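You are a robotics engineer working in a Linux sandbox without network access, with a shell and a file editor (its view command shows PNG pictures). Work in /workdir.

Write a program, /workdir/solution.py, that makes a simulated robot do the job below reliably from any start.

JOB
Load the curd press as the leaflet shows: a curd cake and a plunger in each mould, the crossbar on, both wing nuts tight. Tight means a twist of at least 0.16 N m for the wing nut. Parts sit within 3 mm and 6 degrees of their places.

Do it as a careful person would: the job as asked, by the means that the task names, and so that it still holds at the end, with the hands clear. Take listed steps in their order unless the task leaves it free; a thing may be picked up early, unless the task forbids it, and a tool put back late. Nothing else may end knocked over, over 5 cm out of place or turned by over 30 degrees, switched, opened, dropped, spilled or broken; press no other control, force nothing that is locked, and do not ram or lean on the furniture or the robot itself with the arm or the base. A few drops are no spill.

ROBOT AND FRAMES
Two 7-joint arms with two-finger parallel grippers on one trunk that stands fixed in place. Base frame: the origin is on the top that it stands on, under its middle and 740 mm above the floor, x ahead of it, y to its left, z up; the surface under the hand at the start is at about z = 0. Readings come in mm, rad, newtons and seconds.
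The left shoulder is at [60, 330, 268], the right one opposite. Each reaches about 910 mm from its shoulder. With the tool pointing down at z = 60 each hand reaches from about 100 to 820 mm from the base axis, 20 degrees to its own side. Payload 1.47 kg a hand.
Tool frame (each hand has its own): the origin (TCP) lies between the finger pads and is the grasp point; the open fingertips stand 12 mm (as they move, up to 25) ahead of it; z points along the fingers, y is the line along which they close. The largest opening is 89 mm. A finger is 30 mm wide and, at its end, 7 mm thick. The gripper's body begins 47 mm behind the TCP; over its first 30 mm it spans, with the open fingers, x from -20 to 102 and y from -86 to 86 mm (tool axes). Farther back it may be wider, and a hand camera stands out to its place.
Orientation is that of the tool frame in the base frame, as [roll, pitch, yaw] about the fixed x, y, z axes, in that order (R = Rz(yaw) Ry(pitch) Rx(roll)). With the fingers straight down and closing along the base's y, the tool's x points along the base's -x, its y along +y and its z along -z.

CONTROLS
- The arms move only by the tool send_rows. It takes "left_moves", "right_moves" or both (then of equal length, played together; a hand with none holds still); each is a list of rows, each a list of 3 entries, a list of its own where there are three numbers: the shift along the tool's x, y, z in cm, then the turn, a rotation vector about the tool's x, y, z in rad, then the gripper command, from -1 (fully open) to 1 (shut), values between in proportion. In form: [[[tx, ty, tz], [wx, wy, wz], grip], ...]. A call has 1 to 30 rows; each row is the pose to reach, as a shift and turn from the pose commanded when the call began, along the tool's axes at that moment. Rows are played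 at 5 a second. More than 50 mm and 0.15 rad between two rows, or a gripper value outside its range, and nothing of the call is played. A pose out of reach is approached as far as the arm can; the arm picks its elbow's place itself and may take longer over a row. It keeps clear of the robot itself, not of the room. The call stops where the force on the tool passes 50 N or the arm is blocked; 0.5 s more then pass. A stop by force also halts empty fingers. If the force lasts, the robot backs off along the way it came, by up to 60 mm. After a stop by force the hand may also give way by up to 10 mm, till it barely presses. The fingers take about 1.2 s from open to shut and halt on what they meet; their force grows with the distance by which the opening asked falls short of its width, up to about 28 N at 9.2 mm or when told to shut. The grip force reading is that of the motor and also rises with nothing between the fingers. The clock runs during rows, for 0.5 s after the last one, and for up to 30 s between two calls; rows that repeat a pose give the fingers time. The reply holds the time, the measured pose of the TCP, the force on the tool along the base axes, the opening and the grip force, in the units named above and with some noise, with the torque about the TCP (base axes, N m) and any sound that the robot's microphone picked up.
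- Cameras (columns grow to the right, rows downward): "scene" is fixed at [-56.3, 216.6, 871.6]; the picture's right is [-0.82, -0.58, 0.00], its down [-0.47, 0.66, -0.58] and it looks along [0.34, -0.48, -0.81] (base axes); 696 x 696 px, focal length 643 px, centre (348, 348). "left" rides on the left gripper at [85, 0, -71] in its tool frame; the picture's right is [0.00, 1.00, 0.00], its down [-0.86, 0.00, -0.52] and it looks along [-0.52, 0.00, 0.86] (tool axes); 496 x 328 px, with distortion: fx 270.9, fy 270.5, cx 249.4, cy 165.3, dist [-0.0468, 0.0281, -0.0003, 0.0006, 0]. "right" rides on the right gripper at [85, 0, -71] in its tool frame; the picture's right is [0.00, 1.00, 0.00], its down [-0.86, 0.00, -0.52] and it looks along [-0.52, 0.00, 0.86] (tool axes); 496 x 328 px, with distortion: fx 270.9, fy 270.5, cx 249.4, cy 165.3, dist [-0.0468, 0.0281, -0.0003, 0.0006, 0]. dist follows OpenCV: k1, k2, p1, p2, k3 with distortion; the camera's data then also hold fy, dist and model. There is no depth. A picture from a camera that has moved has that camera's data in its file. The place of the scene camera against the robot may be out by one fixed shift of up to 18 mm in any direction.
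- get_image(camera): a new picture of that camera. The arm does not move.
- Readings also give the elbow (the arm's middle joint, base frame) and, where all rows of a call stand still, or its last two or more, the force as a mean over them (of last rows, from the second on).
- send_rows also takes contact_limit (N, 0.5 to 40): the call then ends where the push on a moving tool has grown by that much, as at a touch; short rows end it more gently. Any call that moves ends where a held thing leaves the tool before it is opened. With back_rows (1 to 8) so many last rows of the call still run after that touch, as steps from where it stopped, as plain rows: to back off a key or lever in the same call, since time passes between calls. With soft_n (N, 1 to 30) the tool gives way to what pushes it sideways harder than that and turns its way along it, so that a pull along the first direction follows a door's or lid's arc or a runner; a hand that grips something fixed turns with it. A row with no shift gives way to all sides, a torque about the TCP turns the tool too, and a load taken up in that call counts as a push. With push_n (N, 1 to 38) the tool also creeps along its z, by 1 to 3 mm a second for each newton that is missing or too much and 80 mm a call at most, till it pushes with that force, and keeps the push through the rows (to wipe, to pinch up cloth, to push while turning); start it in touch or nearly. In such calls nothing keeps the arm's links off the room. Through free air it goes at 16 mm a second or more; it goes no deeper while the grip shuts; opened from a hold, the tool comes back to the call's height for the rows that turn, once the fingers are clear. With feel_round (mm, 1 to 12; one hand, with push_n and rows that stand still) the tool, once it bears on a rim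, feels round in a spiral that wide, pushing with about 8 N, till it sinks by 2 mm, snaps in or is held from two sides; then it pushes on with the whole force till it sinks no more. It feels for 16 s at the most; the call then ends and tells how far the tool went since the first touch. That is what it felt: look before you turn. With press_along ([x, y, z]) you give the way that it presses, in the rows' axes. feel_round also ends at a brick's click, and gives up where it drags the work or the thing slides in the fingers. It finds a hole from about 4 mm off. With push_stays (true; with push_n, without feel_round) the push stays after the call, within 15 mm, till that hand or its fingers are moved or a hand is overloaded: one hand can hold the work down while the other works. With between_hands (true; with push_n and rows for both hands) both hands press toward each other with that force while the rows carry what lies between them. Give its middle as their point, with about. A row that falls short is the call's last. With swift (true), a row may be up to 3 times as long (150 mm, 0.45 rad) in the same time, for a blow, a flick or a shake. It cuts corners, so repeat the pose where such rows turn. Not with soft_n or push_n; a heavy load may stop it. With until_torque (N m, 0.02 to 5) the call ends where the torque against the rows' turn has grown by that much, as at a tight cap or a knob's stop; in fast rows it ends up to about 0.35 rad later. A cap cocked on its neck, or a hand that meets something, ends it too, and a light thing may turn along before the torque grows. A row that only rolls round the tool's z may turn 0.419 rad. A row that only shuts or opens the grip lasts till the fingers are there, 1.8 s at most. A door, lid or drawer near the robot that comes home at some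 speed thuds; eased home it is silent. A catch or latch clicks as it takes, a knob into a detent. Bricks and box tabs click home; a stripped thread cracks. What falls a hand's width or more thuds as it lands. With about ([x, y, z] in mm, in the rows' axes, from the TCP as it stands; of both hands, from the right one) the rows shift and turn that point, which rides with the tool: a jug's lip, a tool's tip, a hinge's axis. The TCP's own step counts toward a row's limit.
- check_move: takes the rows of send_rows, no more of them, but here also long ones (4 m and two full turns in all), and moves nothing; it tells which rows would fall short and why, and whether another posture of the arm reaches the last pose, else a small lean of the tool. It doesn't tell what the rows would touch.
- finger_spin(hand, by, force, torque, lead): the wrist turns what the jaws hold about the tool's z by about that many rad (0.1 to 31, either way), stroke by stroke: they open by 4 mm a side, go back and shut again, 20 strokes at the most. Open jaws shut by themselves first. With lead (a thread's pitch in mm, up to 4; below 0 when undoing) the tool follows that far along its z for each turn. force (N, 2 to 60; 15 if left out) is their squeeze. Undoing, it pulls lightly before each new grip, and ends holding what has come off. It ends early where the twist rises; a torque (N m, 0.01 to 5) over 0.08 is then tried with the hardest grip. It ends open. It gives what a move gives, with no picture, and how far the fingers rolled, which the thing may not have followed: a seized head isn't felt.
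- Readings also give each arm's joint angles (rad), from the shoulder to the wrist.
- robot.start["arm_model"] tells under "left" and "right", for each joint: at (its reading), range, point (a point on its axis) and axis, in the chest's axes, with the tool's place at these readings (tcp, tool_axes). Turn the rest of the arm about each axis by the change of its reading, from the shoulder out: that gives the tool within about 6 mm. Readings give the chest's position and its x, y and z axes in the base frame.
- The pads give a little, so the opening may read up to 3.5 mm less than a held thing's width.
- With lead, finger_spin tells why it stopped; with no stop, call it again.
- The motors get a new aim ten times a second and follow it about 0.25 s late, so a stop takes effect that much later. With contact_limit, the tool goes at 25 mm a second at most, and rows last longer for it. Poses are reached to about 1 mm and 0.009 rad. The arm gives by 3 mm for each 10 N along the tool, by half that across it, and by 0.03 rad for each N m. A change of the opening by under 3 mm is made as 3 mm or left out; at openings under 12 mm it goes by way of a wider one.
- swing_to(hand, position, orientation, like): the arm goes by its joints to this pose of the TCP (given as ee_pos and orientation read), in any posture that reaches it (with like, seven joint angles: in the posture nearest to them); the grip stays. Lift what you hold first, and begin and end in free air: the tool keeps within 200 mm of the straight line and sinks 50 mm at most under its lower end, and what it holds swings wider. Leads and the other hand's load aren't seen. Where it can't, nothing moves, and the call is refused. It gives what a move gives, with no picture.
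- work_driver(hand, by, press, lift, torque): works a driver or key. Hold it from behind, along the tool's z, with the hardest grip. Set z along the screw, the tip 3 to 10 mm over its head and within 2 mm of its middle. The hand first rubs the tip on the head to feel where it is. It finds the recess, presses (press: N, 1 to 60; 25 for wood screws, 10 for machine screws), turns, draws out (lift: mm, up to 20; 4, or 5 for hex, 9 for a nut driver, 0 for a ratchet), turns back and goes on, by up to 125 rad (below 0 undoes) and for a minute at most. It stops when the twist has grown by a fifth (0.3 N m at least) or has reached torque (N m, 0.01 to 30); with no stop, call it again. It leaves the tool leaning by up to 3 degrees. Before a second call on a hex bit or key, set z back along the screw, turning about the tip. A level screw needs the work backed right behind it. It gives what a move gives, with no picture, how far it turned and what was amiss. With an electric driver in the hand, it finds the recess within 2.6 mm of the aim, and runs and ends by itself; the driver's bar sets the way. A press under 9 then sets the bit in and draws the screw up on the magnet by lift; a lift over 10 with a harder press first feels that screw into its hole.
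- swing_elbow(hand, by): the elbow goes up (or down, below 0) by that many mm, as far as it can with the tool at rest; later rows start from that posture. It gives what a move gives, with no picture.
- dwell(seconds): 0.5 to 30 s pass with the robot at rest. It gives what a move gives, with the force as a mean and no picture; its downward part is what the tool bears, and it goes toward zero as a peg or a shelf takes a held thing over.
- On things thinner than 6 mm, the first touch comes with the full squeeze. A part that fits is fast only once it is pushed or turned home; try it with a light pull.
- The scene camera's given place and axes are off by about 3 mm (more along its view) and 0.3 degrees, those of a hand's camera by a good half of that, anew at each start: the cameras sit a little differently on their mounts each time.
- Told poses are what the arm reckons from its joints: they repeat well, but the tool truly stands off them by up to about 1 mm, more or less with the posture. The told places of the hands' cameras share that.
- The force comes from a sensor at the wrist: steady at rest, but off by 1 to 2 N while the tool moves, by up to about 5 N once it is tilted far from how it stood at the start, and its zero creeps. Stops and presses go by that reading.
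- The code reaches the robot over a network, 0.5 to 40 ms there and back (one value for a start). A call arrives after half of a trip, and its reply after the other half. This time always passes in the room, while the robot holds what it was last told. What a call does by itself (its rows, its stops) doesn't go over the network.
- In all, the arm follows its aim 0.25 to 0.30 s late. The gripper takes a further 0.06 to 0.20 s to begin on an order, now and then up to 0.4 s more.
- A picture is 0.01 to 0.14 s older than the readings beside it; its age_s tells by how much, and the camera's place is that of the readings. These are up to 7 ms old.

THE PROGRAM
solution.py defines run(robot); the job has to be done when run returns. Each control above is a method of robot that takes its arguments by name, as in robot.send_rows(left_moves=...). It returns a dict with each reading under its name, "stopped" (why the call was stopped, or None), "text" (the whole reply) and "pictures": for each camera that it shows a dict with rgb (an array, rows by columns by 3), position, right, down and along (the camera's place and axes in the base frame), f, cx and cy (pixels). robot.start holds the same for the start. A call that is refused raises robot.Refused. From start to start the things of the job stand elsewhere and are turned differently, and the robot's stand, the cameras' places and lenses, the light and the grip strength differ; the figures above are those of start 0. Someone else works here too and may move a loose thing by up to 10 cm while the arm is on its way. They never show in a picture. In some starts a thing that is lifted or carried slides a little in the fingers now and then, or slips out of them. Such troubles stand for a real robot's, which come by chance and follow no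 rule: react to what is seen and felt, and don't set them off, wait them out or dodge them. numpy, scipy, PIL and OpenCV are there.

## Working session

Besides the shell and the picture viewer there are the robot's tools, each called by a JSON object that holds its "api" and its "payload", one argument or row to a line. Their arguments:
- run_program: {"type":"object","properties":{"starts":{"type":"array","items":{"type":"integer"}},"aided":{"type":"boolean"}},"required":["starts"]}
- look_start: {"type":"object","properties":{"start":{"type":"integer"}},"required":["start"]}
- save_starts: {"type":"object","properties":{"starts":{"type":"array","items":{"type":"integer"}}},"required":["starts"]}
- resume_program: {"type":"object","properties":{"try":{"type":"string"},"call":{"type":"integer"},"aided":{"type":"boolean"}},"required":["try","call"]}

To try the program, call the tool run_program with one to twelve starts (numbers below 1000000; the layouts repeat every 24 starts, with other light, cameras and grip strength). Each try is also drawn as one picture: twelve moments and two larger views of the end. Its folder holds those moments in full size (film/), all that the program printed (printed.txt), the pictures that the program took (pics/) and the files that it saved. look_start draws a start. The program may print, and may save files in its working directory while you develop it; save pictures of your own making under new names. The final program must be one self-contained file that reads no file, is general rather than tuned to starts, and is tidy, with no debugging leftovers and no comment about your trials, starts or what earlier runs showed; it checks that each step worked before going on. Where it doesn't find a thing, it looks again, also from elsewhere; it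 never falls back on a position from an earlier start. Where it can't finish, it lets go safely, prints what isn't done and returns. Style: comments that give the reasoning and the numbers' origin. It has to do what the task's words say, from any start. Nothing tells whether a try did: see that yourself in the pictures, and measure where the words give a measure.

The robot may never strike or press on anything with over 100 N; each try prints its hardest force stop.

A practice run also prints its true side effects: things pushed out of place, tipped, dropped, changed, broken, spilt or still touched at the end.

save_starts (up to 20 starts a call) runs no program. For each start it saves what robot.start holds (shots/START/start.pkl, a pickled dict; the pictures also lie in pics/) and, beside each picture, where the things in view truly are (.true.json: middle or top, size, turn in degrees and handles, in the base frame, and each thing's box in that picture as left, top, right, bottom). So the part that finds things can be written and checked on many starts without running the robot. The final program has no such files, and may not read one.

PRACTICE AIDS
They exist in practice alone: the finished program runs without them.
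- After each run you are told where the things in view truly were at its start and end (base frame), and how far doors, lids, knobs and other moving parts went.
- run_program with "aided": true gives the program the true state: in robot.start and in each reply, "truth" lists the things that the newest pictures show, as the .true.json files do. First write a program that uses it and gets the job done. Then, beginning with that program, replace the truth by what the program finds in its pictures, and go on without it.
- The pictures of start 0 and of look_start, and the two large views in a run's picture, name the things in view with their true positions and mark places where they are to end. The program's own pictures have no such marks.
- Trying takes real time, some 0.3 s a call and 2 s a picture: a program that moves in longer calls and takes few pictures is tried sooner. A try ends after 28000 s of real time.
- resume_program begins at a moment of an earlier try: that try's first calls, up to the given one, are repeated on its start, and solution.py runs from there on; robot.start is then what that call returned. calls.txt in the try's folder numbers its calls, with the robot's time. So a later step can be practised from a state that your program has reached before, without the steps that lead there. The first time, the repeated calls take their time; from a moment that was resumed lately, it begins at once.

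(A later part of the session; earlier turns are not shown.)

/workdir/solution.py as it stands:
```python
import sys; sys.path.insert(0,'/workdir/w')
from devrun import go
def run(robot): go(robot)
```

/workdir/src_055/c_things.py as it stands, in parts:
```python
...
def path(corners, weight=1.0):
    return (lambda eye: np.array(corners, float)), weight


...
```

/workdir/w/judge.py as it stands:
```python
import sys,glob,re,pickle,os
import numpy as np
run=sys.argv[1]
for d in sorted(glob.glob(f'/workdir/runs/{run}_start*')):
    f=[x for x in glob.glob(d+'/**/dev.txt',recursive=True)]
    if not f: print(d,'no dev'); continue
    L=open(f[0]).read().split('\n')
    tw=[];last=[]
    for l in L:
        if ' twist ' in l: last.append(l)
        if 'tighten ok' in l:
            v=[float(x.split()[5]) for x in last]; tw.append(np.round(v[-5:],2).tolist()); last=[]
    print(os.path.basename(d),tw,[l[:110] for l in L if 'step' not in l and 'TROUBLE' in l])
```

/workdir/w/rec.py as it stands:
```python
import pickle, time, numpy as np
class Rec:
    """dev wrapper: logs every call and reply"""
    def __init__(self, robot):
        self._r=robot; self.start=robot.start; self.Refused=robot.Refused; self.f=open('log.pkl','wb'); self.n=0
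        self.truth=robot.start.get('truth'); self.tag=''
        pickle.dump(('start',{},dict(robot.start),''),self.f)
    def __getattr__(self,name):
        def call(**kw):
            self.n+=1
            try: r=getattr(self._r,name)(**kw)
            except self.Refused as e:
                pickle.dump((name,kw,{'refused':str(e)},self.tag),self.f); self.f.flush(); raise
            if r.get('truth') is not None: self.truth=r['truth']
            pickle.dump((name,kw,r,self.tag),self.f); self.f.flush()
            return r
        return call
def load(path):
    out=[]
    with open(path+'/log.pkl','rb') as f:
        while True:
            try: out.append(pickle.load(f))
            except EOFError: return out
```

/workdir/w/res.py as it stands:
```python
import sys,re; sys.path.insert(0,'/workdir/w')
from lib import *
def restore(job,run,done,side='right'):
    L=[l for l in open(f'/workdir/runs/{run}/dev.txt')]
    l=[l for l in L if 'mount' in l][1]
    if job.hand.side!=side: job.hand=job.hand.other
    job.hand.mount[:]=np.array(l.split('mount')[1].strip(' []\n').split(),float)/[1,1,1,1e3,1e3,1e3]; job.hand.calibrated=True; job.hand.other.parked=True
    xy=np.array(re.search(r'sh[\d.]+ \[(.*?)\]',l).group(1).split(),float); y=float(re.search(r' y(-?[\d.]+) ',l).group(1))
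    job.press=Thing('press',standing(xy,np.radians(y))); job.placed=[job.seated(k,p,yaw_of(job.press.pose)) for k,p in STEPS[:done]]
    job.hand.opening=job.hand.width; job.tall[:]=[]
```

{"api": "run_program", "payload": {
  "starts": [111,112,113,114,115,116,117,118,119,120,121,122],
  "aided": true
}}

```text
start 111: the program ran to its end; ended at 1111 s after 683 calls; force stops 0; side effects: none; picture: runs/055_start111/film.png
truly, at the start (base frame, mm): curd press base middle [200.0, -260.0, 75.0], turned 82.0 degrees; slotted curd mould middle [218.0, -450.0, 41.0], turned 0.0 degrees; curd cake middle [332.0, 54.0, 25.0], turned -100.0 degrees; wooden plunger middle [218.0, -548.0, 36.0], turned 0.0 degrees; slotted curd mould middle [312.0, -450.0, 41.0], turned 0.0 degrees; curd cake middle [246.0, 58.0, 31.0], turned -77.0 degrees; wooden plunger middle [312.0, -548.0, 36.0], turned 0.0 degrees; press crossbar middle [130.0, 12.0, 27.0], turned -83.0 degrees; wing nut middle [181.0, 96.0, 21.0], turned -83.0 degrees; wing nut middle [185.0, 39.0, 21.0], turned -175.0 degrees; curd press leaflet middle [516.0, -274.0, 133.0], turned -83.0 degrees; cream dairy board middle [205.0, 21.0, 9.0], turned -173.0 degrees; red painted board middle [265.0, -500.0, 5.0], turned 0.0 degrees
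truly, at the end (base frame, mm): curd press base middle [198.0, -261.0, 75.0], turned 82.0 degrees; slotted curd mould middle [193.0, -304.0, 57.0], turned 70.0 degrees; curd cake middle [194.0, -304.0, 47.0], turned -34.0 degrees; wooden plunger middle [193.0, -304.0, 94.0], turned 97.0 degrees; slotted curd mould middle [204.0, -219.0, 57.0], turned 53.0 degrees; curd cake middle [205.0, -218.0, 47.0], turned -120.0 degrees; wooden plunger middle [205.0, -219.0, 94.0], turned 83.0 degrees; press crossbar middle [198.0, -261.0, 129.0], turned 82.0 degrees; wing nut middle [184.0, -360.0, 148.0], turned 119.0 degrees; wing nut middle [212.0, -162.0, 148.0], turned 149.0 degrees; noodle machine crank middle [324.0, 544.0, 187.0], turned to 0.0 degrees (shut 0.0, open 360.0); noodle tray middle [310.0, 600.0, 113.0], turned 0.0 degrees; red painted board middle [265.0, -500.0, 5.0], turned 0.0 degrees
truly, parts that move: noodle machine crank turns from 0 (shut) to 360 (open) degrees: 0 at the start, 0 to 0 on the way, 0 at the end
The press is loaded and both wing nuts are tight.
clock 1110.8 real 1342

start 112: the program ran to its end; ended at 1127 s after 700 calls; force stops 0; side effects: none; picture: runs/055_start112/film.png
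truly, at the start (base frame, mm): curd press base middle [161.0, -164.0, 75.0], turned 3.0 degrees; slotted curd mould middle [184.0, -391.0, 41.0], turned -3.0 degrees; curd cake middle [167.0, -55.0, 28.0], turned -80.0 degrees; wooden plunger middle [179.0, -489.0, 36.0], turned -3.0 degrees; slotted curd mould middle [276.0, -371.0, 41.0], turned 56.0 degrees; curd cake middle [207.0, 90.0, 31.0], turned 97.0 degrees; wooden plunger middle [257.0, -477.0, 36.0], turned 177.0 degrees; press crossbar middle [90.0, 77.0, 27.0], turned -90.0 degrees; wing nut middle [146.0, 125.0, 21.0], turned 3.0 degrees; wing nut middle [143.0, 52.0, 21.0], turned -7.0 degrees; curd press leaflet middle [465.0, -223.0, 133.0], turned -94.0 degrees; cream dairy board middle [166.0, 77.0, 9.0], turned 180.0 degrees
truly, at the end (base frame, mm): curd press base middle [161.0, -164.0, 75.0], turned 2.0 degrees; slotted curd mould middle [119.0, -166.0, 57.0], turned 74.0 degrees; curd cake middle [203.0, -161.0, 47.0], turned -106.0 degrees; wooden plunger middle [119.0, -165.0, 94.0], turned 104.0 degrees; slotted curd mould middle [204.0, -162.0, 57.0], turned 108.0 degrees; curd cake middle [118.0, -165.0, 47.0], turned 84.0 degrees; wooden plunger middle [204.0, -161.0, 94.0], turned -121.0 degrees; press crossbar middle [161.0, -164.0, 129.0], turned -177.0 degrees; wing nut middle [61.0, -168.0, 148.0], turned 67.0 degrees; wing nut middle [260.0, -159.0, 148.0], turned -25.0 degrees
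truly, parts that move: noodle machine crank turns from 0 (shut) to 360 (open) degrees: 0 at the start, 0 to 0 on the way, 0 at the end
The press is loaded and both wing nuts are tight.
clock 1127.4 real 1348

start 113: the program ran to its end; ended at 1282 s after 822 calls; force stops 0; side effects: none; picture: runs/055_start113/film.png
truly, at the start (base frame, mm): curd press base middle [225.0, -255.0, 75.0], turned -90.0 degrees; curd cake middle [347.0, -121.0, 21.0], turned -119.0 degrees; slotted curd mould middle [403.0, -508.0, 31.0], turned -91.0 degrees; curd cake middle [309.0, 8.0, 31.0], turned -60.0 degrees; wooden plunger middle [316.0, -547.0, 36.0], turned -2.0 degrees; press crossbar middle [168.0, 28.0, 27.0], turned -90.0 degrees; wing nut middle [234.0, 45.0, 21.0], turned 164.0 degrees; wing nut middle [228.0, -4.0, 21.0], turned -90.0 degrees; curd press leaflet middle [499.0, -245.0, 133.0], turned -91.0 degrees; cream dairy board middle [244.0, 27.0, 9.0], turned 180.0 degrees; red painted board middle [270.0, -497.0, 5.0], turned -2.0 degrees
truly, at the end (base frame, mm): curd press base middle [225.0, -255.0, 75.0], turned -90.0 degrees; slotted curd mould middle [225.0, -299.0, 57.0], turned -91.0 degrees; curd cake middle [223.0, -212.0, 47.0], turned -111.0 degrees; wooden plunger middle [225.0, -298.0, 94.0], turned 81.0 degrees; slotted curd mould middle [225.0, -212.0, 57.0], turned -21.0 degrees; curd cake middle [225.0, -299.0, 47.0], turned -29.0 degrees; wooden plunger middle [225.0, -212.0, 94.0], turned 73.0 degrees; press crossbar middle [225.0, -256.0, 129.0], turned 90.0 degrees; wing nut middle [225.0, -355.0, 148.0], turned 34.0 degrees; wing nut middle [225.0, -155.0, 148.0], turned -128.0 degrees;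 noodle machine crank middle [324.0, 544.0, 187.0], turned to 0.0 degrees (shut 0.0, open 360.0); noodle tray middle [310.0, 600.0, 113.0], turned 0.0 degrees; red painted board middle [270.0, -497.0, 5.0], turned -2.0 degrees
truly, parts that move: noodle machine crank turns from 0 (shut) to 360 (open) degrees: 0 at the start, 0 to 0 on the way, 0 at the end
cake: the cake slipped out
The press is loaded and both wing nuts are tight.
clock 1281.7 real 1517

start 114: the program ran to its end; ended at 1253 s after 785 calls; force stops 0; side effects: none; picture: runs/055_start114/film.png
truly, at the start (base frame, mm): curd press base middle [240.0, -206.0, 75.0], turned 1.0 degrees; slotted curd mould middle [218.0, -454.0, 41.0], turned 5.0 degrees; curd cake middle [316.0, -101.0, 31.0], turned 85.0 degrees; wooden plunger middle [237.0, -535.0, 36.0], turned -70.0 degrees; slotted curd mould middle [327.0, -422.0, 41.0], turned 18.0 degrees; curd cake middle [283.0, 17.0, 31.0], turned 179.0 degrees; wooden plunger middle [320.0, -543.0, 36.0], turned 5.0 degrees; press crossbar middle [148.0, 15.0, 27.0], turned -91.0 degrees; wing nut middle [264.0, 84.0, 21.0], turned -156.0 degrees; wing nut middle [198.0, 20.0, 21.0], turned -63.0 degrees; curd press leaflet middle [514.0, -265.0, 133.0], turned -97.0 degrees; cream dairy board middle [224.0, 14.0, 9.0], turned 179.0 degrees; red painted board middle [269.0, -500.0, 5.0], turned 5.0 degrees
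truly, at the end (base frame, mm): curd press base middle [239.0, -206.0, 75.0], turned 0.0 degrees; slotted curd mould middle [196.0, -207.0, 57.0], turned 67.0 degrees; curd cake middle [281.0, -205.0, 47.0], turned 57.0 degrees; wooden plunger middle [196.0, -208.0, 94.0], turned -30.0 degrees; slotted curd mould middle [282.0, -206.0, 57.0], turned 34.0 degrees; curd cake middle [196.0, -207.0, 47.0], turned 144.0 degrees; wooden plunger middle [282.0, -206.0, 94.0], turned 36.0 degrees; press crossbar middle [239.0, -207.0, 129.0], turned 0.0 degrees; wing nut middle [139.0, -207.0, 148.0], turned -175.0 degrees; wing nut middle [339.0, -206.0, 148.0], turned -97.0 degrees; noodle machine crank middle [324.0, 544.0, 187.0], turned to 0.0 degrees (shut 0.0, open 360.0); noodle tray middle [310.0, 600.0, 113.0], turned 0.0 degrees; red painted board middle [269.0, -500.0, 5.0], turned 5.0 degrees
truly, parts that move: noodle machine crank turns from 0 (shut) to 360 (open) degrees: 0 at the start, 0 to 0 on the way, 0 at the end
plunger: the plunger slipped out
The press is loaded and both wing nuts are tight.
clock 1253.4 real 1450

start 115: the program ran to its end; ended at 1086 s after 689 calls; force stops 0; side effects: none; picture: runs/055_start115/film.png
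truly, at the start (base frame, mm): curd press base middle [219.0, -209.0, 75.0], turned 176.0 degrees; slotted curd mould middle [180.0, -451.0, 41.0], turned 128.0 degrees; curd cake middle [321.0, -1.0, 31.0], turned -6.0 degrees; wooden plunger middle [217.0, -553.0, 36.0], turned 2.0 degrees; slotted curd mould middle [295.0, -439.0, 41.0], turned -159.0 degrees; curd cake middle [247.0, 24.0, 31.0], turned 166.0 degrees; wooden plunger middle [311.0, -550.0, 36.0], turned 2.0 degrees; press crossbar middle [146.0, 16.0, 27.0], turned -88.0 degrees; wing nut middle [203.0, 96.0, 21.0], turned -88.0 degrees; wing nut middle [274.0, 98.0, 21.0], turned -9.0 degrees; curd press leaflet middle [514.0, -252.0, 133.0], turned -99.0 degrees; cream dairy board middle [222.0, 19.0, 9.0], turned -178.0 degrees; red painted board middle [262.0, -504.0, 5.0], turned 2.0 degrees
truly, at the end (base frame, mm): curd press base middle [219.0, -209.0, 75.0], turned 176.0 degrees; slotted curd mould middle [175.0, -206.0, 57.0], turned -162.0 degrees; slotted curd mould middle [263.0, -212.0, 57.0], turned -103.0 degrees; press crossbar middle [220.0, -208.0, 129.0], turned -4.0 degrees; wing nut middle [319.0, -215.0, 148.0], turned -134.0 degrees; noodle machine crank middle [324.0, 544.0, 187.0], turned to 0.0 degrees (shut 0.0, open 360.0); noodle tray middle [310.0, 600.0, 113.0], turned 0.0 degrees; red painted board middle [262.0, -504.0, 5.0], turned 2.0 degrees; beech board middle [330.0, 920.0, 108.0], turned -90.0 degrees
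truly, parts that move: noodle machine crank turns from 0 (shut) to 360 (open) degrees: 0 at the start, 0 to 0 on the way, 0 at the end
The press is loaded and both wing nuts are tight.
clock 1085.9 real 1297

start 116: the program ran to its end; ended at 1122 s after 719 calls; force stops 0; side effects: none; picture: runs/055_start116/film.png
truly, at the start (base frame, mm): curd press base middle [220.0, -247.0, 75.0], turned -89.0 degrees; slotted curd mould middle [223.0, -443.0, 41.0], turned -2.0 degrees; curd cake middle [346.0, -114.0, 26.0], turned 13.0 degrees; wooden plunger middle [219.0, -541.0, 36.0], turned -2.0 degrees; slotted curd mould middle [305.0, -448.0, 41.0], turned -96.0 degrees; curd cake middle [267.0, 58.0, 31.0], turned -76.0 degrees; wooden plunger middle [313.0, -544.0, 36.0], turned -2.0 degrees; press crossbar middle [154.0, 20.0, 27.0], turned -90.0 degrees; wing nut middle [214.0, 98.0, 21.0], turned -90.0 degrees; wing nut middle [224.0, -12.0, 21.0], turned 176.0 degrees; cream dairy board middle [230.0, 20.0, 9.0], turned 180.0 degrees; curd press leaflet middle [538.0, -292.0, 133.0], turned -91.0 degrees
truly, at the end (base frame, mm): curd press base middle [220.0, -246.0, 75.0], turned -89.0 degrees; slotted curd mould middle [221.0, -290.0, 57.0], turned 27.0 degrees; curd cake middle [221.0, -291.0, 47.0], turned 51.0 degrees; wooden plunger middle [222.0, -289.0, 94.0], turned 88.0 degrees; slotted curd mould middle [220.0, -204.0, 57.0], turned -48.0 degrees; curd cake middle [222.0, -203.0, 47.0], turned -54.0 degrees; wooden plunger middle [220.0, -204.0, 94.0], turned 74.0 degrees; press crossbar middle [221.0, -247.0, 129.0], turned -89.0 degrees; wing nut middle [219.0, -146.0, 148.0], turned -129.0 degrees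; wing nut middle [222.0, -346.0, 148.0], turned 38.0 degrees; noodle machine crank middle [324.0, 544.0, 187.0], turned to 0.0 degrees (shut 0.0, open 360.0); noodle tray middle [310.0, 600.0, 113.0], turned 0.0 degrees; red painted board middle [268.0, -494.0, 5.0], turned -2.0 degrees
truly, parts that move: noodle machine crank turns from 0 (shut) to 360 (open) degrees: 0 at the start, 0 to 0 on the way, 0 at the end
nut: the nut is not where it was
The press is loaded and both wing nuts are tight.
clock 1122.3 real 1343

start 117: the program ran to its end; ended at 1324 s after 827 calls; force stops 0; side effects: none; picture: runs/055_start117/film.png
truly, at the start (base frame, mm): curd press base middle [242.0, -261.0, 75.0], turned -86.0 degrees; slotted curd mould middle [219.0, -447.0, 41.0], turned 149.0 degrees; curd cake middle [290.0, -89.0, 31.0], turned -97.0 degrees; wooden plunger middle [228.0, -550.0, 36.0], turned -2.0 degrees; slotted curd mould middle [342.0, -468.0, 41.0], turned 57.0 degrees; curd cake middle [272.0, 48.0, 31.0], turned 110.0 degrees; wooden plunger middle [322.0, -552.0, 36.0], turned -2.0 degrees; press crossbar middle [154.0, 20.0, 27.0], turned -90.0 degrees; wing nut middle [214.0, 98.0, 21.0], turned -90.0 degrees; wing nut middle [214.0, -12.0, 21.0], turned -90.0 degrees; curd press leaflet middle [536.0, -276.0, 133.0], turned -94.0 degrees; cream dairy board middle [230.0, 20.0, 9.0], turned 180.0 degrees; red painted board middle [277.0, -503.0, 5.0], turned -2.0 degrees
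truly, at the end (base frame, mm): curd press base middle [241.0, -261.0, 75.0], turned -86.0 degrees; slotted curd mould middle [239.0, -219.0, 57.0], turned -119.0 degrees; curd cake middle [245.0, -305.0, 47.0], turned -145.0 degrees; wooden plunger middle [244.0, -305.0, 94.0], turned 47.0 degrees; slotted curd mould middle [244.0, -304.0, 57.0], turned 32.0 degrees; curd cake middle [239.0, -219.0, 47.0], turned 59.0 degrees; wooden plunger middle [239.0, -220.0, 94.0], turned 62.0 degrees; press crossbar middle [242.0, -262.0, 129.0], turned -86.0 degrees; wing nut middle [235.0, -161.0, 148.0], turned -139.0 degrees; wing nut middle [248.0, -361.0, 148.0], turned -154.0 degrees; noodle machine crank middle [324.0, 544.0, 187.0], turned to 0.0 degrees (shut 0.0, open 360.0); noodle tray middle [310.0, 600.0, 113.0], turned 0.0 degrees; red painted board middle [277.0, -503.0, 5.0], turned -2.0 degrees
truly, parts that move: noodle machine crank turns from 0 (shut) to 360 (open) degrees: 0 at the start, 0 to 0 on the way, 0 at the end
mould: the mould slipped out
The press is loaded and both wing nuts are tight.
clock 1323.6 real 1544

start 118: the program ran to its end; ended at 1105 s after 704 calls; force stops 0; side effects: none; picture: runs/055_start118/film.png
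truly, at the start (base frame, mm): curd press base middle [204.0, -255.0, 75.0], turned -91.0 degrees; slotted curd mould middle [214.0, -447.0, 41.0], turned 0.0 degrees; curd cake middle [351.0, -324.0, 21.0], turned -124.0 degrees; wooden plunger middle [219.0, -523.0, 36.0], turned 84.0 degrees; slotted curd mould middle [339.0, -444.0, 41.0], turned -57.0 degrees; curd cake middle [282.0, 13.0, 31.0], turned -172.0 degrees; wooden plunger middle [307.0, -545.0, 36.0], turned 0.0 degrees; press crossbar middle [154.0, 20.0, 27.0], turned -90.0 degrees; wing nut middle [215.0, 73.0, 21.0], turned 27.0 degrees; wing nut middle [214.0, -12.0, 21.0], turned -90.0 degrees; curd press leaflet middle [526.0, -268.0, 133.0], turned -87.0 degrees; cream dairy board middle [230.0, 20.0, 9.0], turned -180.0 degrees; red painted board middle [261.0, -497.0, 5.0], turned 0.0 degrees
truly, at the end (base frame, mm): curd press base middle [203.0, -254.0, 75.0], turned -91.0 degrees; slotted curd mould middle [203.0, -297.0, 57.0], turned -169.0 degrees; curd cake middle [205.0, -212.0, 47.0], turned -84.0 degrees; wooden plunger middle [203.0, -297.0, 94.0], turned 157.0 degrees; slotted curd mould middle [205.0, -211.0, 57.0], turned 3.0 degrees; curd cake middle [203.0, -298.0, 47.0], turned -125.0 degrees; wooden plunger middle [205.0, -210.0, 94.0], turned 73.0 degrees; press crossbar middle [204.0, -254.0, 129.0], turned 89.0 degrees; wing nut middle [201.0, -354.0, 148.0], turned -58.0 degrees; wing nut middle [206.0, -154.0, 148.0], turned -133.0 degrees; noodle machine crank middle [324.0, 544.0, 187.0], turned to 0.0 degrees (shut 0.0, open 360.0); noodle tray middle [310.0, 600.0, 113.0], turned 0.0 degrees; red painted board middle [261.0, -497.0, 5.0], turned 0.0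 degrees
truly, parts that move: noodle machine crank turns from 0 (shut) to 360 (open) degrees: 0 at the start, 0 to 0 on the way, 0 at the end
mould: the mould is not where it was
The press is loaded and both wing nuts are tight.
clock 1105.3 real 1334

start 119: the program ran to its end; ended at 1151 s after 722 calls; force stops 0; side effects: none; picture: runs/055_start119/film.png
truly, at the start (base frame, mm): curd press base middle [214.0, -265.0, 75.0], turned -85.0 degrees; slotted curd mould middle [230.0, -457.0, 41.0], turned -6.0 degrees; curd cake middle [344.0, -86.0, 28.0], turned 158.0 degrees; wooden plunger middle [242.0, -544.0, 36.0], turned 99.0 degrees; slotted curd mould middle [312.0, -450.0, 41.0], turned 0.0 degrees; curd cake middle [288.0, 24.0, 31.0], turned 180.0 degrees; wooden plunger middle [312.0, -548.0, 36.0], turned 0.0 degrees; press crossbar middle [154.0, 20.0, 27.0], turned -90.0 degrees; wing nut middle [206.0, -8.0, 21.0], turned 48.0 degrees; wing nut middle [263.0, 85.0, 21.0], turned 46.0 degrees; curd press leaflet middle [525.0, -258.0, 133.0], turned -86.0 degrees; cream dairy board middle [230.0, 20.0, 9.0], turned 180.0 degrees; red painted board middle [265.0, -500.0, 5.0], turned 0.0 degrees
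truly, at the end (base frame, mm): curd press base middle [212.0, -266.0, 75.0], turned -85.0 degrees; slotted curd mould middle [209.0, -224.0, 57.0], turned 43.0 degrees; wooden plunger middle [217.0, -308.0, 94.0], turned 165.0 degrees; slotted curd mould middle [217.0, -309.0, 57.0], turned -40.0 degrees; curd cake middle [216.0, -308.0, 47.0], turned -115.0 degrees; wooden plunger middle [210.0, -223.0, 94.0], turned 95.0 degrees; press crossbar middle [212.0, -266.0, 129.0], turned -85.0 degrees; wing nut middle [204.0, -166.0, 148.0], turned -4.0 degrees; wing nut middle [221.0, -366.0, 148.0], turned 53.0 degrees; noodle machine crank middle [324.0, 544.0, 187.0], turned to 0.0 degrees (shut 0.0, open 360.0); noodle tray middle [310.0, 600.0, 113.0], turned 0.0 degrees; garlic press middle [145.0, 883.0, 158.0], turned -90.0 degrees; red painted board middle [265.0, -500.0, 5.0], turned 0.0 degrees
truly, parts that move: noodle machine crank turns from 0 (shut) to 360 (open) degrees: 0 at the start, 0 to 0 on the way, 0 at the end
mould: the mould is not where it was
The press is loaded and both wing nuts are tight.
clock 1151.4 real 1383

start 120: the program ran to its end; ended at 1105 s after 704 calls; force stops 0; side effects: none; picture: runs/055_start120/film.png
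truly, at the start (base frame, mm): curd press base middle [243.0, -258.0, 75.0], turned -79.0 degrees; slotted curd mould middle [262.0, -437.0, 41.0], turned -94.0 degrees; curd cake middle [288.0, -60.0, 31.0], turned -180.0 degrees; wooden plunger middle [218.0, -548.0, 36.0], turned 0.0 degrees; slotted curd mould middle [398.0, -522.0, 31.0], turned 76.0 degrees; curd cake middle [288.0, 24.0, 31.0], turned -180.0 degrees; wooden plunger middle [291.0, -522.0, 36.0], turned 170.0 degrees; press crossbar middle [154.0, 20.0, 27.0], turned -90.0 degrees; wing nut middle [260.0, 91.0, 21.0], turned 156.0 degrees; wing nut middle [210.0, 9.0, 21.0], turned -160.0 degrees; curd press leaflet middle [510.0, -244.0, 133.0], turned -89.0 degrees; cream dairy board middle [230.0, 20.0, 9.0], turned -180.0 degrees; red painted board middle [265.0, -500.0, 5.0], turned 0.0 degrees
truly, at the end (base frame, mm): curd press base middle [242.0, -258.0, 75.0], turned -79.0 degrees; slotted curd mould middle [250.0, -300.0, 57.0], turned -67.0 degrees; curd cake middle [250.0, -301.0, 47.0], turned 133.0 degrees; wooden plunger middle [250.0, -300.0, 94.0], turned 41.0 degrees; slotted curd mould middle [234.0, -215.0, 57.0], turned 128.0 degrees; curd cake middle [236.0, -216.0, 47.0], turned 179.0 degrees; press crossbar middle [243.0, -259.0, 129.0], turned -79.0 degrees; wing nut middle [261.0, -356.0, 148.0], turned 124.0 degrees; noodle machine crank middle [324.0, 544.0, 187.0], turned to 0.0 degrees (shut 0.0, open 360.0); noodle tray middle [310.0, 600.0, 113.0], turned 0.0 degrees; red painted board middle [265.0, -500.0, 5.0], turned 0.0 degrees
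truly, parts that move: noodle machine crank turns from 0 (shut) to 360 (open) degrees: 0 at the start, 0 to 0 on the way, 0 at the end
cake: the cake is not where it was
The press is loaded and both wing nuts are tight.
clock 1105.2 real 1356

start 121: the program ran to its end; ended at 1055 s after 678 calls; force stops 0; side effects: none; picture: runs/055_start121/film.png
truly, at the start (base frame, mm): curd press base middle [225.0, -255.0, 75.0], turned -90.0 degrees; slotted curd mould middle [218.0, -450.0, 41.0], turned 0.0 degrees; curd cake middle [332.0, -84.0, 31.0], turned 167.0 degrees; wooden plunger middle [218.0, -548.0, 36.0], turned 0.0 degrees; slotted curd mould middle [321.0, -429.0, 41.0], turned -96.0 degrees; curd cake middle [295.0, 68.0, 31.0], turned 48.0 degrees; wooden plunger middle [312.0, -548.0, 36.0], turned 0.0 degrees; press crossbar middle [157.0, 17.0, 27.0], turned -89.0 degrees; wing nut middle [221.0, 74.0, 21.0], turned -122.0 degrees; wing nut middle [218.0, -13.0, 21.0], turned -89.0 degrees; curd press leaflet middle [516.0, -255.0, 133.0], turned -92.0 degrees; cream dairy board middle [233.0, 19.0, 9.0], turned -179.0 degrees; red painted board middle [265.0, -500.0, 5.0], turned 0.0 degrees
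truly, at the end (base frame, mm): curd press base middle [224.0, -254.0, 75.0], turned -91.0 degrees; slotted curd mould middle [224.0, -297.0, 57.0], turned 29.0 degrees; curd cake middle [223.0, -211.0, 47.0], turned 153.0 degrees; wooden plunger middle [224.0, -297.0, 94.0], turned 60.0 degrees; slotted curd mould middle [225.0, -210.0, 57.0], turned -49.0 degrees; curd cake middle [224.0, -297.0, 47.0], turned -15.0 degrees; wooden plunger middle [226.0, -210.0, 94.0], turned 74.0 degrees; press crossbar middle [224.0, -254.0, 129.0], turned -91.0 degrees; wing nut middle [223.0, -354.0, 148.0], turned -133.0 degrees; wing nut middle [225.0, -154.0, 148.0], turned -70.0 degrees; noodle machine crank middle [324.0, 544.0, 187.0], turned to 0.0 degrees (shut 0.0, open 360.0); noodle tray middle [310.0, 600.0, 113.0], turned 0.0 degrees; red painted board middle [265.0, -500.0, 5.0], turned 0.0 degrees
truly, parts that move: noodle machine crank turns from 0 (shut) to 360 (open) degrees: 0 at the start, 0 to 0 on the way, 0 at the end
The press is loaded and both wing nuts are tight.
clock 1054.7 real 1306

start 122: the program ran to its end; ended at 1042 s after 653 calls; force stops 0; side effects: none; picture: runs/055_start122/film.png
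truly, at the start (base frame, mm): curd press base middle [239.0, -255.0, 75.0], turned -77.0 degrees; slotted curd mould middle [218.0, -450.0, 41.0], turned 0.0 degrees; curd cake middle [362.0, 56.0, 21.0], turned -26.0 degrees; slotted curd mould middle [302.0, -468.0, 41.0], turned 124.0 degrees; curd cake middle [290.0, -7.0, 31.0], turned 94.0 degrees; wooden plunger middle [312.0, -548.0, 36.0], turned 0.0 degrees; press crossbar middle [154.0, 20.0, 27.0], turned -90.0 degrees; wing nut middle [257.0, 67.0, 21.0], turned 114.0 degrees; wing nut middle [224.0, 4.0, 21.0], turned 13.0 degrees; curd press leaflet middle [502.0, -294.0, 133.0], turned -95.0 degrees; red painted board middle [265.0, -500.0, 5.0], turned 0.0 degrees; cream dairy board middle [230.0, 20.0, 9.0], turned 180.0 degrees
truly, at the end (base frame, mm): curd press base middle [237.0, -256.0, 75.0], turned -76.0 degrees; slotted curd mould middle [246.0, -297.0, 57.0], turned 59.0 degrees; curd cake middle [226.0, -215.0, 47.0], turned -75.0 degrees; wooden plunger middle [247.0, -297.0, 94.0], turned 28.0 degrees; slotted curd mould middle [227.0, -214.0, 57.0], turned 170.0 degrees; curd cake middle [247.0, -298.0, 47.0], turned 43.0 degrees; wooden plunger middle [227.0, -214.0, 94.0], turned 88.0 degrees; press crossbar middle [238.0, -255.0, 129.0], turned -76.0 degrees; wing nut middle [214.0, -159.0, 148.0], turned 97.0 degrees; wing nut middle [260.0, -353.0, 148.0], turned -69.0 degrees; noodle machine crank middle [324.0, 544.0, 187.0], turned to 0.0 degrees (shut 0.0, open 360.0); noodle tray middle [310.0, 600.0, 113.0], turned 0.0 degrees; red painted board middle [265.0, -500.0, 5.0], turned 0.0 degrees
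truly, parts that move: noodle machine crank turns from 0 (shut) to 360 (open) degrees: 0 at the start, 0 to 0 on the way, 0 at the end
The press is loaded and both wing nuts are tight.
clock 1042.2 real 1308
```

```bash
cd /workdir; python3 w/judge.py 055 | cut -c1-330; cat w/margins.py | head -40; python3 w/margins.py 055 2>&1 | tail -30 | cut -c1-200
```

```text
055_start111 [[0.18, 0.21, 0.24, 0.27, 0.25], [0.22, 0.26, 0.02, 0.29, 0.31]] []
055_start112 [[0.18, 0.21, 0.23, 0.27, 0.25], [0.17, 0.17, 0.24, 0.28, 0.22]] []
055_start113 [[0.22, 0.27, 0.21, 0.27, 0.27], [0.16, 0.2, 0.21, 0.27, 0.26]] ['[128 182s r249] put TROUBLE the cake slipped out']
055_start114 [[-0.09, 0.18, 0.22, 0.26, 0.23], [0.18, 0.21, 0.26, 0.28, 0.27]] ['[261 363s r450] put TROUBLE the plunger slipped out']
055_start115 [[0.2, 0.21, 0.26, 0.29, 0.29], [0.21, 0.26, 0.2, 0.28, 0.24]] []
055_start116 [[0.15, 0.19, 0.2, 0.27, 0.27], [0.13, 0.16, 0.2, 0.27, 0.25]] ['[333 460s r550] fetch TROUBLE the nut is not where it was']
055_start117 [[0.19, 0.23, 0.26, 0.29, 0.3], [0.17, 0.22, 0.22, 0.29, 0.28]] ['[66 98s r144] put TROUBLE the mould slipped out']
055_start118 [[-0.03, -0.05, 0.19, 0.29, 0.26], [0.21, 0.25, 0.28, 0.29, 0.28]] ['[84 115s r162] fetch TROUBLE the mould is not where it was']
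055_start119 [[0.17, 0.17, 0.24, 0.27, 0.26], [0.14, 0.18, 0.22, 0.25, 0.26]] ['[56 79s r121] fetch TROUBLE the mould is not where it was']
055_start120 [[0.18, 0.19, 0.25, 0.27, 0.24], [0.17, 0.22, 0.24, 0.26, 0.24]] ['[179 244s r305] fetch TROUBLE the cake is not where it was']
055_start121 [[0.27, 0.22, 0.26, 0.29, 0.25], [0.26, 0.22, 0.25, 0.76, 0.98]] []
055_start122 [[0.15, 0.19, 0.23, 0.29, 0.26], [0.15, 0.19, 0.23, 0.29, 0.27]] []
import sys,glob; sys.path.insert(0,'/workdir/w')
from rec import load
import numpy as np, os
for d in sorted(sum([glob.glob(f'/workdir/runs/{r}_start*') for r in sys.argv[1:]],[])):
    try: log=load(d)
    except Exception as e: continue
    hist={}
    for n,(c,kw,r,tag) in enumerate(log):
        T=r.get('truth') or []
        P=[t for t in T if t['name'].endswith('base')]
        if c!='get_image' or not P or not tag.startswith(('put nut','tighten','put bar')): continue
        p=np.array(P[0]['centre'][:2]); y=np.radians(P[0]['yaw']); u=np.array([np.cos(y),np.sin(y)])
        for t in T:
            k=t['name'].split()[-1]
            if k in('cake','mould','plunger') and t['centre'][2]>40:
                for s in (1,-1):
                    o=np.array(t['centre'][:2])-p-s*43*u
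                    if np.hypot(*o)<10: hist.setdefault((k,s),[]).append(o)
    print(os.path.basename(d),' '.join(f"{k[0]}{np.hypot(*np.mean(hist[k,s][-30:],0)):.1f}" for k in('mould','cake','plunger') for s in(1,-1) if (k,s) in hist))
055_start111 m0.3 m0.9 c1.5 c1.9 p0.9 p1.1
055_start112 m0.2 m1.0 c1.2 c1.2 p0.8 p1.5
055_start113 m1.0 m0.0 c1.0 c2.0 p0.0 p0.0
055_start114 m0.5 m0.7 c1.2 c1.0 p0.4 p1.5
055_start115 m1.0 m1.1 c1.0 c1.0 p1.2 p1.1
055_start116 m0.3 m0.8 c1.1 c2.9 p1.2 p0.8
055_start117 m0.9 m0.9 c1.1 c0.9 p1.4 p1.7
055_start118 m0.8 m0.3 c0.6 c1.1 p0.8 p1.1
055_start119 m0.5 m1.0 c1.0 c1.1 p1.2 p1.0
055_start120 m0.4 m0.7 c1.1 c0.9 p0.3 p0.7
055_start121 m0.0 m1.0 c0.0 c1.5 p0.9 p1.4
055_start122 m0.8 m0.3 c0.6 c1.0 p0.5 p0.4
```

View /workdir/runs/055_start115/film.png

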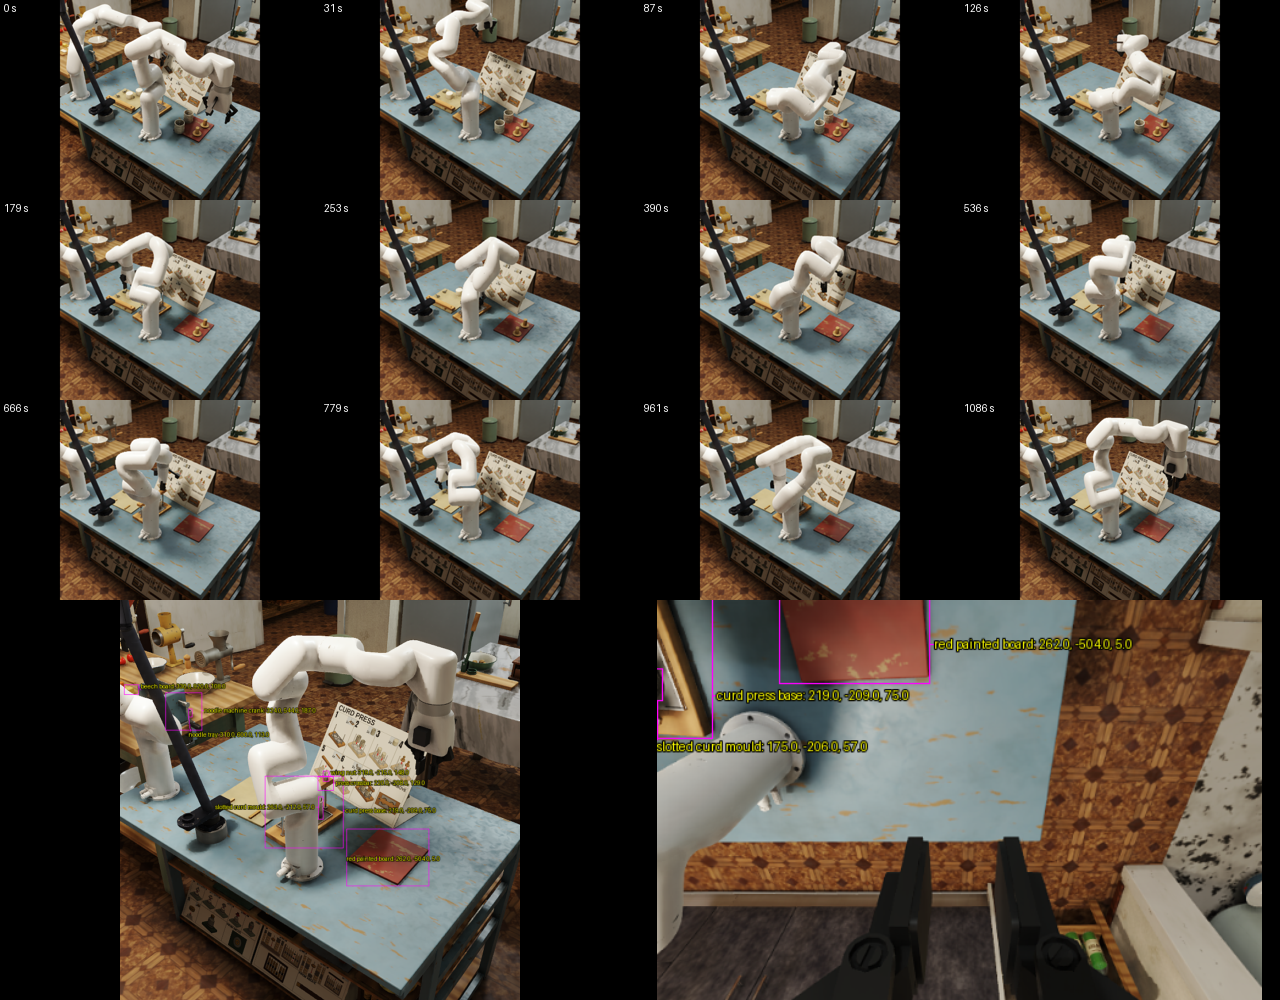

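```bash
cd /workdir; f=$(find runs/055_start121 -name dev.txt); grep -n "twist\|tighten\|line" $f | tail -24 | cut -c1-170; cat w/hist.py
```

```text
281:[616 948s r1160] twist 30 0.0 25.2 [-0.1 -0.6 -0.4]
282:[619 955s r1175] twist -150 -0.02 16.9 [-0.3 -0.5 -0.2]
283:[624 963s r1181] line {'contact_limit': 5} short 0.0 [ 224.8 -153.   166.9] goal [ 224.7 -153.3  166.9] F [ 0.  -0.8 -0.3] 
284:[625 964s r1182] twist 30 0.0 25.2 [ 0.1 -0.7 -0.3]
285:[628 972s r1197] twist -150 0.03 16.9 [-1.6 -3.4  1. ]
286:[633 980s r1203] line {'contact_limit': 5} short 0.0 [ 224.9 -153.3  167.2] goal [ 224.5 -153.6  166.9] F [-0.3 -0.8 -0.2] 
287:[634 981s r1204] twist 30 0.0 24.7 [-0.2 -0.9 -0.3]
288:[637 989s r1220] twist -150 0.01 16.4 [-0.2 -0.8 -0.3]
289:[642 997s r1226] line {'contact_limit': 5} short 0.0 [ 224.8 -153.3  167. ] goal [ 224.5 -153.5  166.9] F [-0.1 -0.6 -0.1] 
290:[643 998s r1228] twist 30 0.0 24.7 [-0.1 -0.7 -0.1]
291:[646 1007s r1244] twist -150 -0.02 16.4 [ 0.3  0.  -0.7]
292:[651 1015s r1250] line {'contact_limit': 5} short 0.0 [ 224.6 -153.5  166.5] goal [ 224.6 -153.5  166.9] F [ 0.  -0.8 -0.2] 
293:[652 1017s r1251] twist 30 0.0 24.7 [-0.1 -0.8 -0.1]
294:[655 1023s r1264] twist -71 -0.09 16.4 [ 0.2 -0.6  0.2]
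295:[656 1024s r1267] twist -74 0.15 16.4 [ 0.5 -0.6  0. ]
296:[657 1026s r1270] twist -77 0.18 16.4 [ 0.1 -0.7  0. ]
297:[658 1027s r1273] twist -81 0.19 16.4 [ 0.5 -0.9 -0.1]
298:[659 1029s r1277] twist -84 0.25 16.4 [ 0.3 -0.7  0.1]
299:[660 1030s r1280] twist -88 0.26 16.4 [ 0.4 -0.7  0.1]
300:[661 1032s r1282] twist -88 0.22 16.4 [ 0.4 -0.6  0.2]
301:[662 1034s r1286] twist -91 0.25 16.4 [ 0.4 -0.7  0. ]
302:[663 1035s r1289] twist -94 0.76 17.2 [ 1.1 -0.1  0.1]
303:[664 1037s r1293] twist -95 0.98 17.7 [ 3.4 -2.4 -0.2]
307:[669 1041s r1297] tighten ok None
import sys,glob; sys.path.insert(0,'/workdir/w')
from rec import load
import numpy as np, os
for run in sys.argv[1:]:
  log=load('/workdir/runs/'+run); last={}; print(run)
  for n,(c,kw,r,tag) in enumerate(log):
    T=r.get('truth') or []
    P=[t for t in T if t['name'].endswith('base')]
    if c!='get_image' or not P: continue
    p=np.array(P[0]['centre'][:2]); y=np.radians(P[0]['yaw']); u=np.array([np.cos(y),np.sin(y)]); out=[]
    for t in T:
        k=t['name'].split()[-1]
        if k in('cake','mould') and 40<t['centre'][2]<60:
            for s in (1,-1):
                o=np.array(t['centre'][:2])-p-s*43*u
                if np.hypot(*o)<10 and last.get((k,s))!=t['centre'][:2]: last[k,s]=t['centre'][:2]; out.append(f"{k}{s} {o.round(1).tolist()}")
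    if out: print(' ',n,tag,out)
```

```bash
cd /workdir; python3 w/hist.py 055_start116 2>&1 | tail -40 | cut -c1-200
```

```text
055_start116
  77 put mould ['mould1 [0.2, -0.0]']
  106 put mould ['mould-1 [0.8, 1.0]']
  143 put cake ['cake1 [0.2, -1.0]']
  158 centre_cake ['mould1 [-0.8, 1.0]']
  164 centre_cake ['mould1 [0.2, -0.0]']
  203 put cake ['mould-1 [0.8, 0.0]', 'cake-1 [2.8, 1.0]']
  217 centre_cake ['mould-1 [1.8, 1.0]']
  223 centre_cake ['mould-1 [0.8, 0.0]']
```

```bash
cd /workdir; cat w/tight_exp.py | head -40; python3 - <<'EOF'
import glob,re,numpy as np
mx=[]
for f in sorted(glob.glob('/workdir/runs/0[3-5]*_start*/**/dev.txt',recursive=True)):
    last=[]
    for l in open(f):
        if ' twist ' in l:
            try: last.append((float(l.split()[4]),float(l.split()[5]),float(l.split()[6])))
            except: pass
        if 'tighten ok' in l and last:
            v=np.array(last); mx.append(v[:,1].max())
            if v[:,1].max()>0.36: print(f.split('/')[3],[(int(a),round(b,2),c) for a,b,c in last[-9:]])
            last=[]
print(len(mx),np.percentile(mx,[0,10,50,90,99,100]))
EOF
```

```text
import sys; sys.path.insert(0,'/workdir/w')
from devrun import *
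from res import restore
def main(job):
    p=job.hand.pose[:3,3]; pl=job.hand.other.pose[:3,3]
    run,done,side=('036_start3',9,'left') if pl[2]<260 else ('036_start9',8,'right') if p[1]>-352 and p[0]<240 else ('036_start6',8,'right') if p[0]<240 else ('036_start5',9,'right')
    restore(job,run,done,side); job.done=done-1
    job.tighten(job.placed[-1],STEPS[done-1][1])
def run(robot): go(robot,main)
033_start0 [(102, 0.16, 17.6), (98, 0.12, 17.6), (95, 0.1, 17.2), (91, 0.07, 17.2), (87, 0.05, 17.2), (84, 0.01, 16.8), (81, 0.04, 16.4), (78, 0.49, 16.4), (78, 0.48, 16.4)]
033_start5 [(-74, 0.01, 54.5), (-83, 0.03, 17.2), (-87, 0.01, 16.8), (-90, 0.0, 16.8), (-93, 0.03, 16.5), (-96, 0.5, 16.8), (-96, 0.5, 16.8)]
036_start0 [(99, 0.13, 16.4), (96, 0.15, 16.4), (92, 0.19, 16.4), (89, 0.25, 16.4), (85, 0.3, 16.4), (82, 0.29, 16.4), (78, 0.29, 16.0), (76, 0.96, 16.8), (74, 1.15, 17.6)]
036_start0 [(100, 0.14, 16.4), (97, 0.15, 16.4), (93, 0.21, 16.4), (89, 0.25, 16.4), (86, 0.26, 16.4), (83, 0.29, 16.4), (80, 0.26, 16.4), (77, 0.86, 16.8), (76, 1.15, 17.2)]
036_start17 [(31, 0.11, 16.4), (28, 0.14, 16.4), (24, 0.16, 16.4), (21, 0.23, 16.4), (17, 0.24, 16.4), (14, 0.27, 16.4), (10, 0.29, 16.4), (8, 0.55, 16.4), (8, 0.54, 16.4)]
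036_start17 [(58, 0.12, 16.4), (55, 0.15, 16.4), (52, 0.19, 16.4), (48, 0.19, 16.4), (45, 0.24, 16.4), (41, 0.29, 16.4), (39, 0.26, 16.0), (36, 0.9, 16.8), (35, 1.2, 17.2)]
036_start20 [(107, 0.01, 54.4), (96, 0.01, 17.3), (92, -0.01, 16.8), (89, -0.06, 16.3), (86, 0.22, 16.0), (83, 0.54, 16.3), (82, 0.91, 17.3)]
036_start20 [(31, 0.0, 54.4), (27, 0.13, 16.3), (24, 0.15, 16.3), (-160, 0.0, 16.8), (-164, -0.06, 16.3), (-167, 0.04, 16.3), (-170, 0.28, 16.3), (-173, 0.79, 16.8), (-174, 1.0, 17.9)]
036_start3 [(-145, 0.12, 16.4), (-149, 0.14, 16.4), (-152, 0.18, 16.4), (-156, 0.22, 16.4), (-159, 0.28, 16.4), (-162, 0.29, 16.4), (-166, 0.29, 16.4), (-168, 0.72, 16.8), (-169, 0.98, 17.2)]
036_start4 [(-48, 0.01, 53.8), (-58, 0.23, 16.4), (-62, 0.28, 16.0), (-67, 0.31, 16.4), (109, 0.28, 16.4), (106, 0.67, 17.2), (106, 0.65, 17.2)]
036_start4 [(109, 0.1, 16.4), (105, 0.15, 16.4), (102, 0.19, 16.4), (99, 0.23, 16.4), (96, 0.26, 16.4), (92, 0.29, 16.4), (89, 0.28, 16.4), (85, 0.54, 16.4), (85, 0.52, 16.4)]
036_start5 [(-105, 0.02, 54.5), (-110, 0.13, 16.5), (-113, 0.21, 16.5), (-117, 0.22, 16.5), (-120, 0.29, 16.5), (-124, 0.29, 16.5), (-127, 0.29, 16.5), (-129, 0.81, 17.5), (-131, 0.79, 18.5)]
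036_start5 [(-104, 0.01, 54.5), (-114, 0.03, 17.2), (-118, 0.0, 16.8), (-122, -0.08, 16.8), (-125, 0.05, 16.5), (-127, 0.57, 16.8), (-127, 0.57, 16.8)]
036_start8 [(-66, 0.09, 16.4), (-70, 0.15, 16.4), (-73, 0.16, 16.4), (-76, 0.2, 16.4), (-80, 0.25, 16.4), (-83, 0.27, 16.4), (-86, 0.27, 16.4), (-89, 0.83, 16.8), (-90, 1.1, 17.2)]
040_start9 [(45, -0.02, 25.2), (42, 0.11, 16.4), (39, 0.15, 16.4), (35, 0.15, 16.4), (32, 0.2, 16.4), (28, 0.25, 16.4), (25, 0.25, 16.4), (22, 0.57, 16.4), (22, 0.55, 16.8)]
051_start36 [(108, 0.12, 16.4), (105, 0.16, 16.4), (101, 0.18, 16.4), (98, 0.21, 16.4), (94, 0.24, 16.4), (91, 0.25, 16.4), (91, 0.2, 16.4), (88, 0.6, 16.8), (88, 0.58, 16.8)]
055_start121 [(-74, 0.15, 16.4), (-77, 0.18, 16.4), (-81, 0.19, 16.4), (-84, 0.25, 16.4), (-88, 0.26, 16.4), (-88, 0.22, 16.4), (-91, 0.25, 16.4), (-94, 0.76, 17.2), (-95, 0.98, 17.7)]
101 [0.21 0.25 0.28 0.6  1.15 1.2 ]
```

```bash
cd /workdir; cat > w/margins2.py <<'EOF'
import sys,glob; sys.path.insert(0,'/workdir/w')
from rec import load
import numpy as np, os
# the press's middle from all that rides on it, so that the rounding of the truth averages out
C=[];M=[]
for d in sorted(sum([glob.glob(f'/workdir/runs/{r}_start*') for r in sys.argv[1:]],[])):
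    try: log=load(d)
    except Exception as e: continue
    if not any(t.startswith('centre_cake') for *_,t in log): continue
    hist={}
    for n,(c,kw,r,tag) in enumerate(log):
        T=r.get('truth') or []
        P=[t for t in T if t['name'].endswith('base')]
        if c!='get_image' or not P or not tag.startswith(('put nut','tighten')): continue
        p=np.array(P[0]['centre'][:2],float); y=np.radians(P[0]['yaw']); 
        N=[np.array(t['centre'][:2],float) for t in T if t['name'].endswith('nut') and 145<t['centre'][2]<158]
        u=np.array([np.cos(y),np.sin(y)])
        if len(N)==2:
            p=(p+N[0]+N[1])/3; v=(N[0]-N[1])/np.linalg.norm(N[0]-N[1]); u=v*np.sign(v@u)
        else: continue
        for t in T:
            k=t['name'].split()[-1]
            if k in('cake','mould') and t['centre'][2]>40:
                for s in (1,-1):
                    o=np.array(t['centre'][:2])-p-s*43*u
                    if np.hypot(*o)<10: hist.setdefault((k,s),[]).append(o)
    for (k,s),v in hist.items():
        (C if k=='cake' else M).append((round(float(np.hypot(*np.mean(v[-10:],0))),1),os.path.basename(d)))
print(len(C),sorted(C)[::-1][:8]); print(np.percentile([c for c,_ in C],[10,50,90])); print(len(M),sorted(M)[::-1][:5])
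EOF
python3 w/margins2.py 036 040 041 042 043 044 045 047 051 055
```

```text
91 [(2.5, '042_start10'), (2.4, '055_start116'), (2.4, '051_start33'), (2.3, '042_start9'), (2.1, '042_start3'), (2.1, '036_start17'), (2.0, '055_start113'), (2.0, '055_start111')]
[0.4 1.2 2. ]
92 [(1.6, '051_start4'), (1.4, '051_start7'), (1.4, '051_start36'), (1.4, '045_start19'), (1.3, '055_start112')]
```

```bash
cd /workdir; cat w/stub_drop.py; cp w/stub_drop.py solution.py
```

```text
import sys; sys.path.insert(0,'/workdir/w')
from devrun import go
def run(robot): go(robot,drops=3)
```

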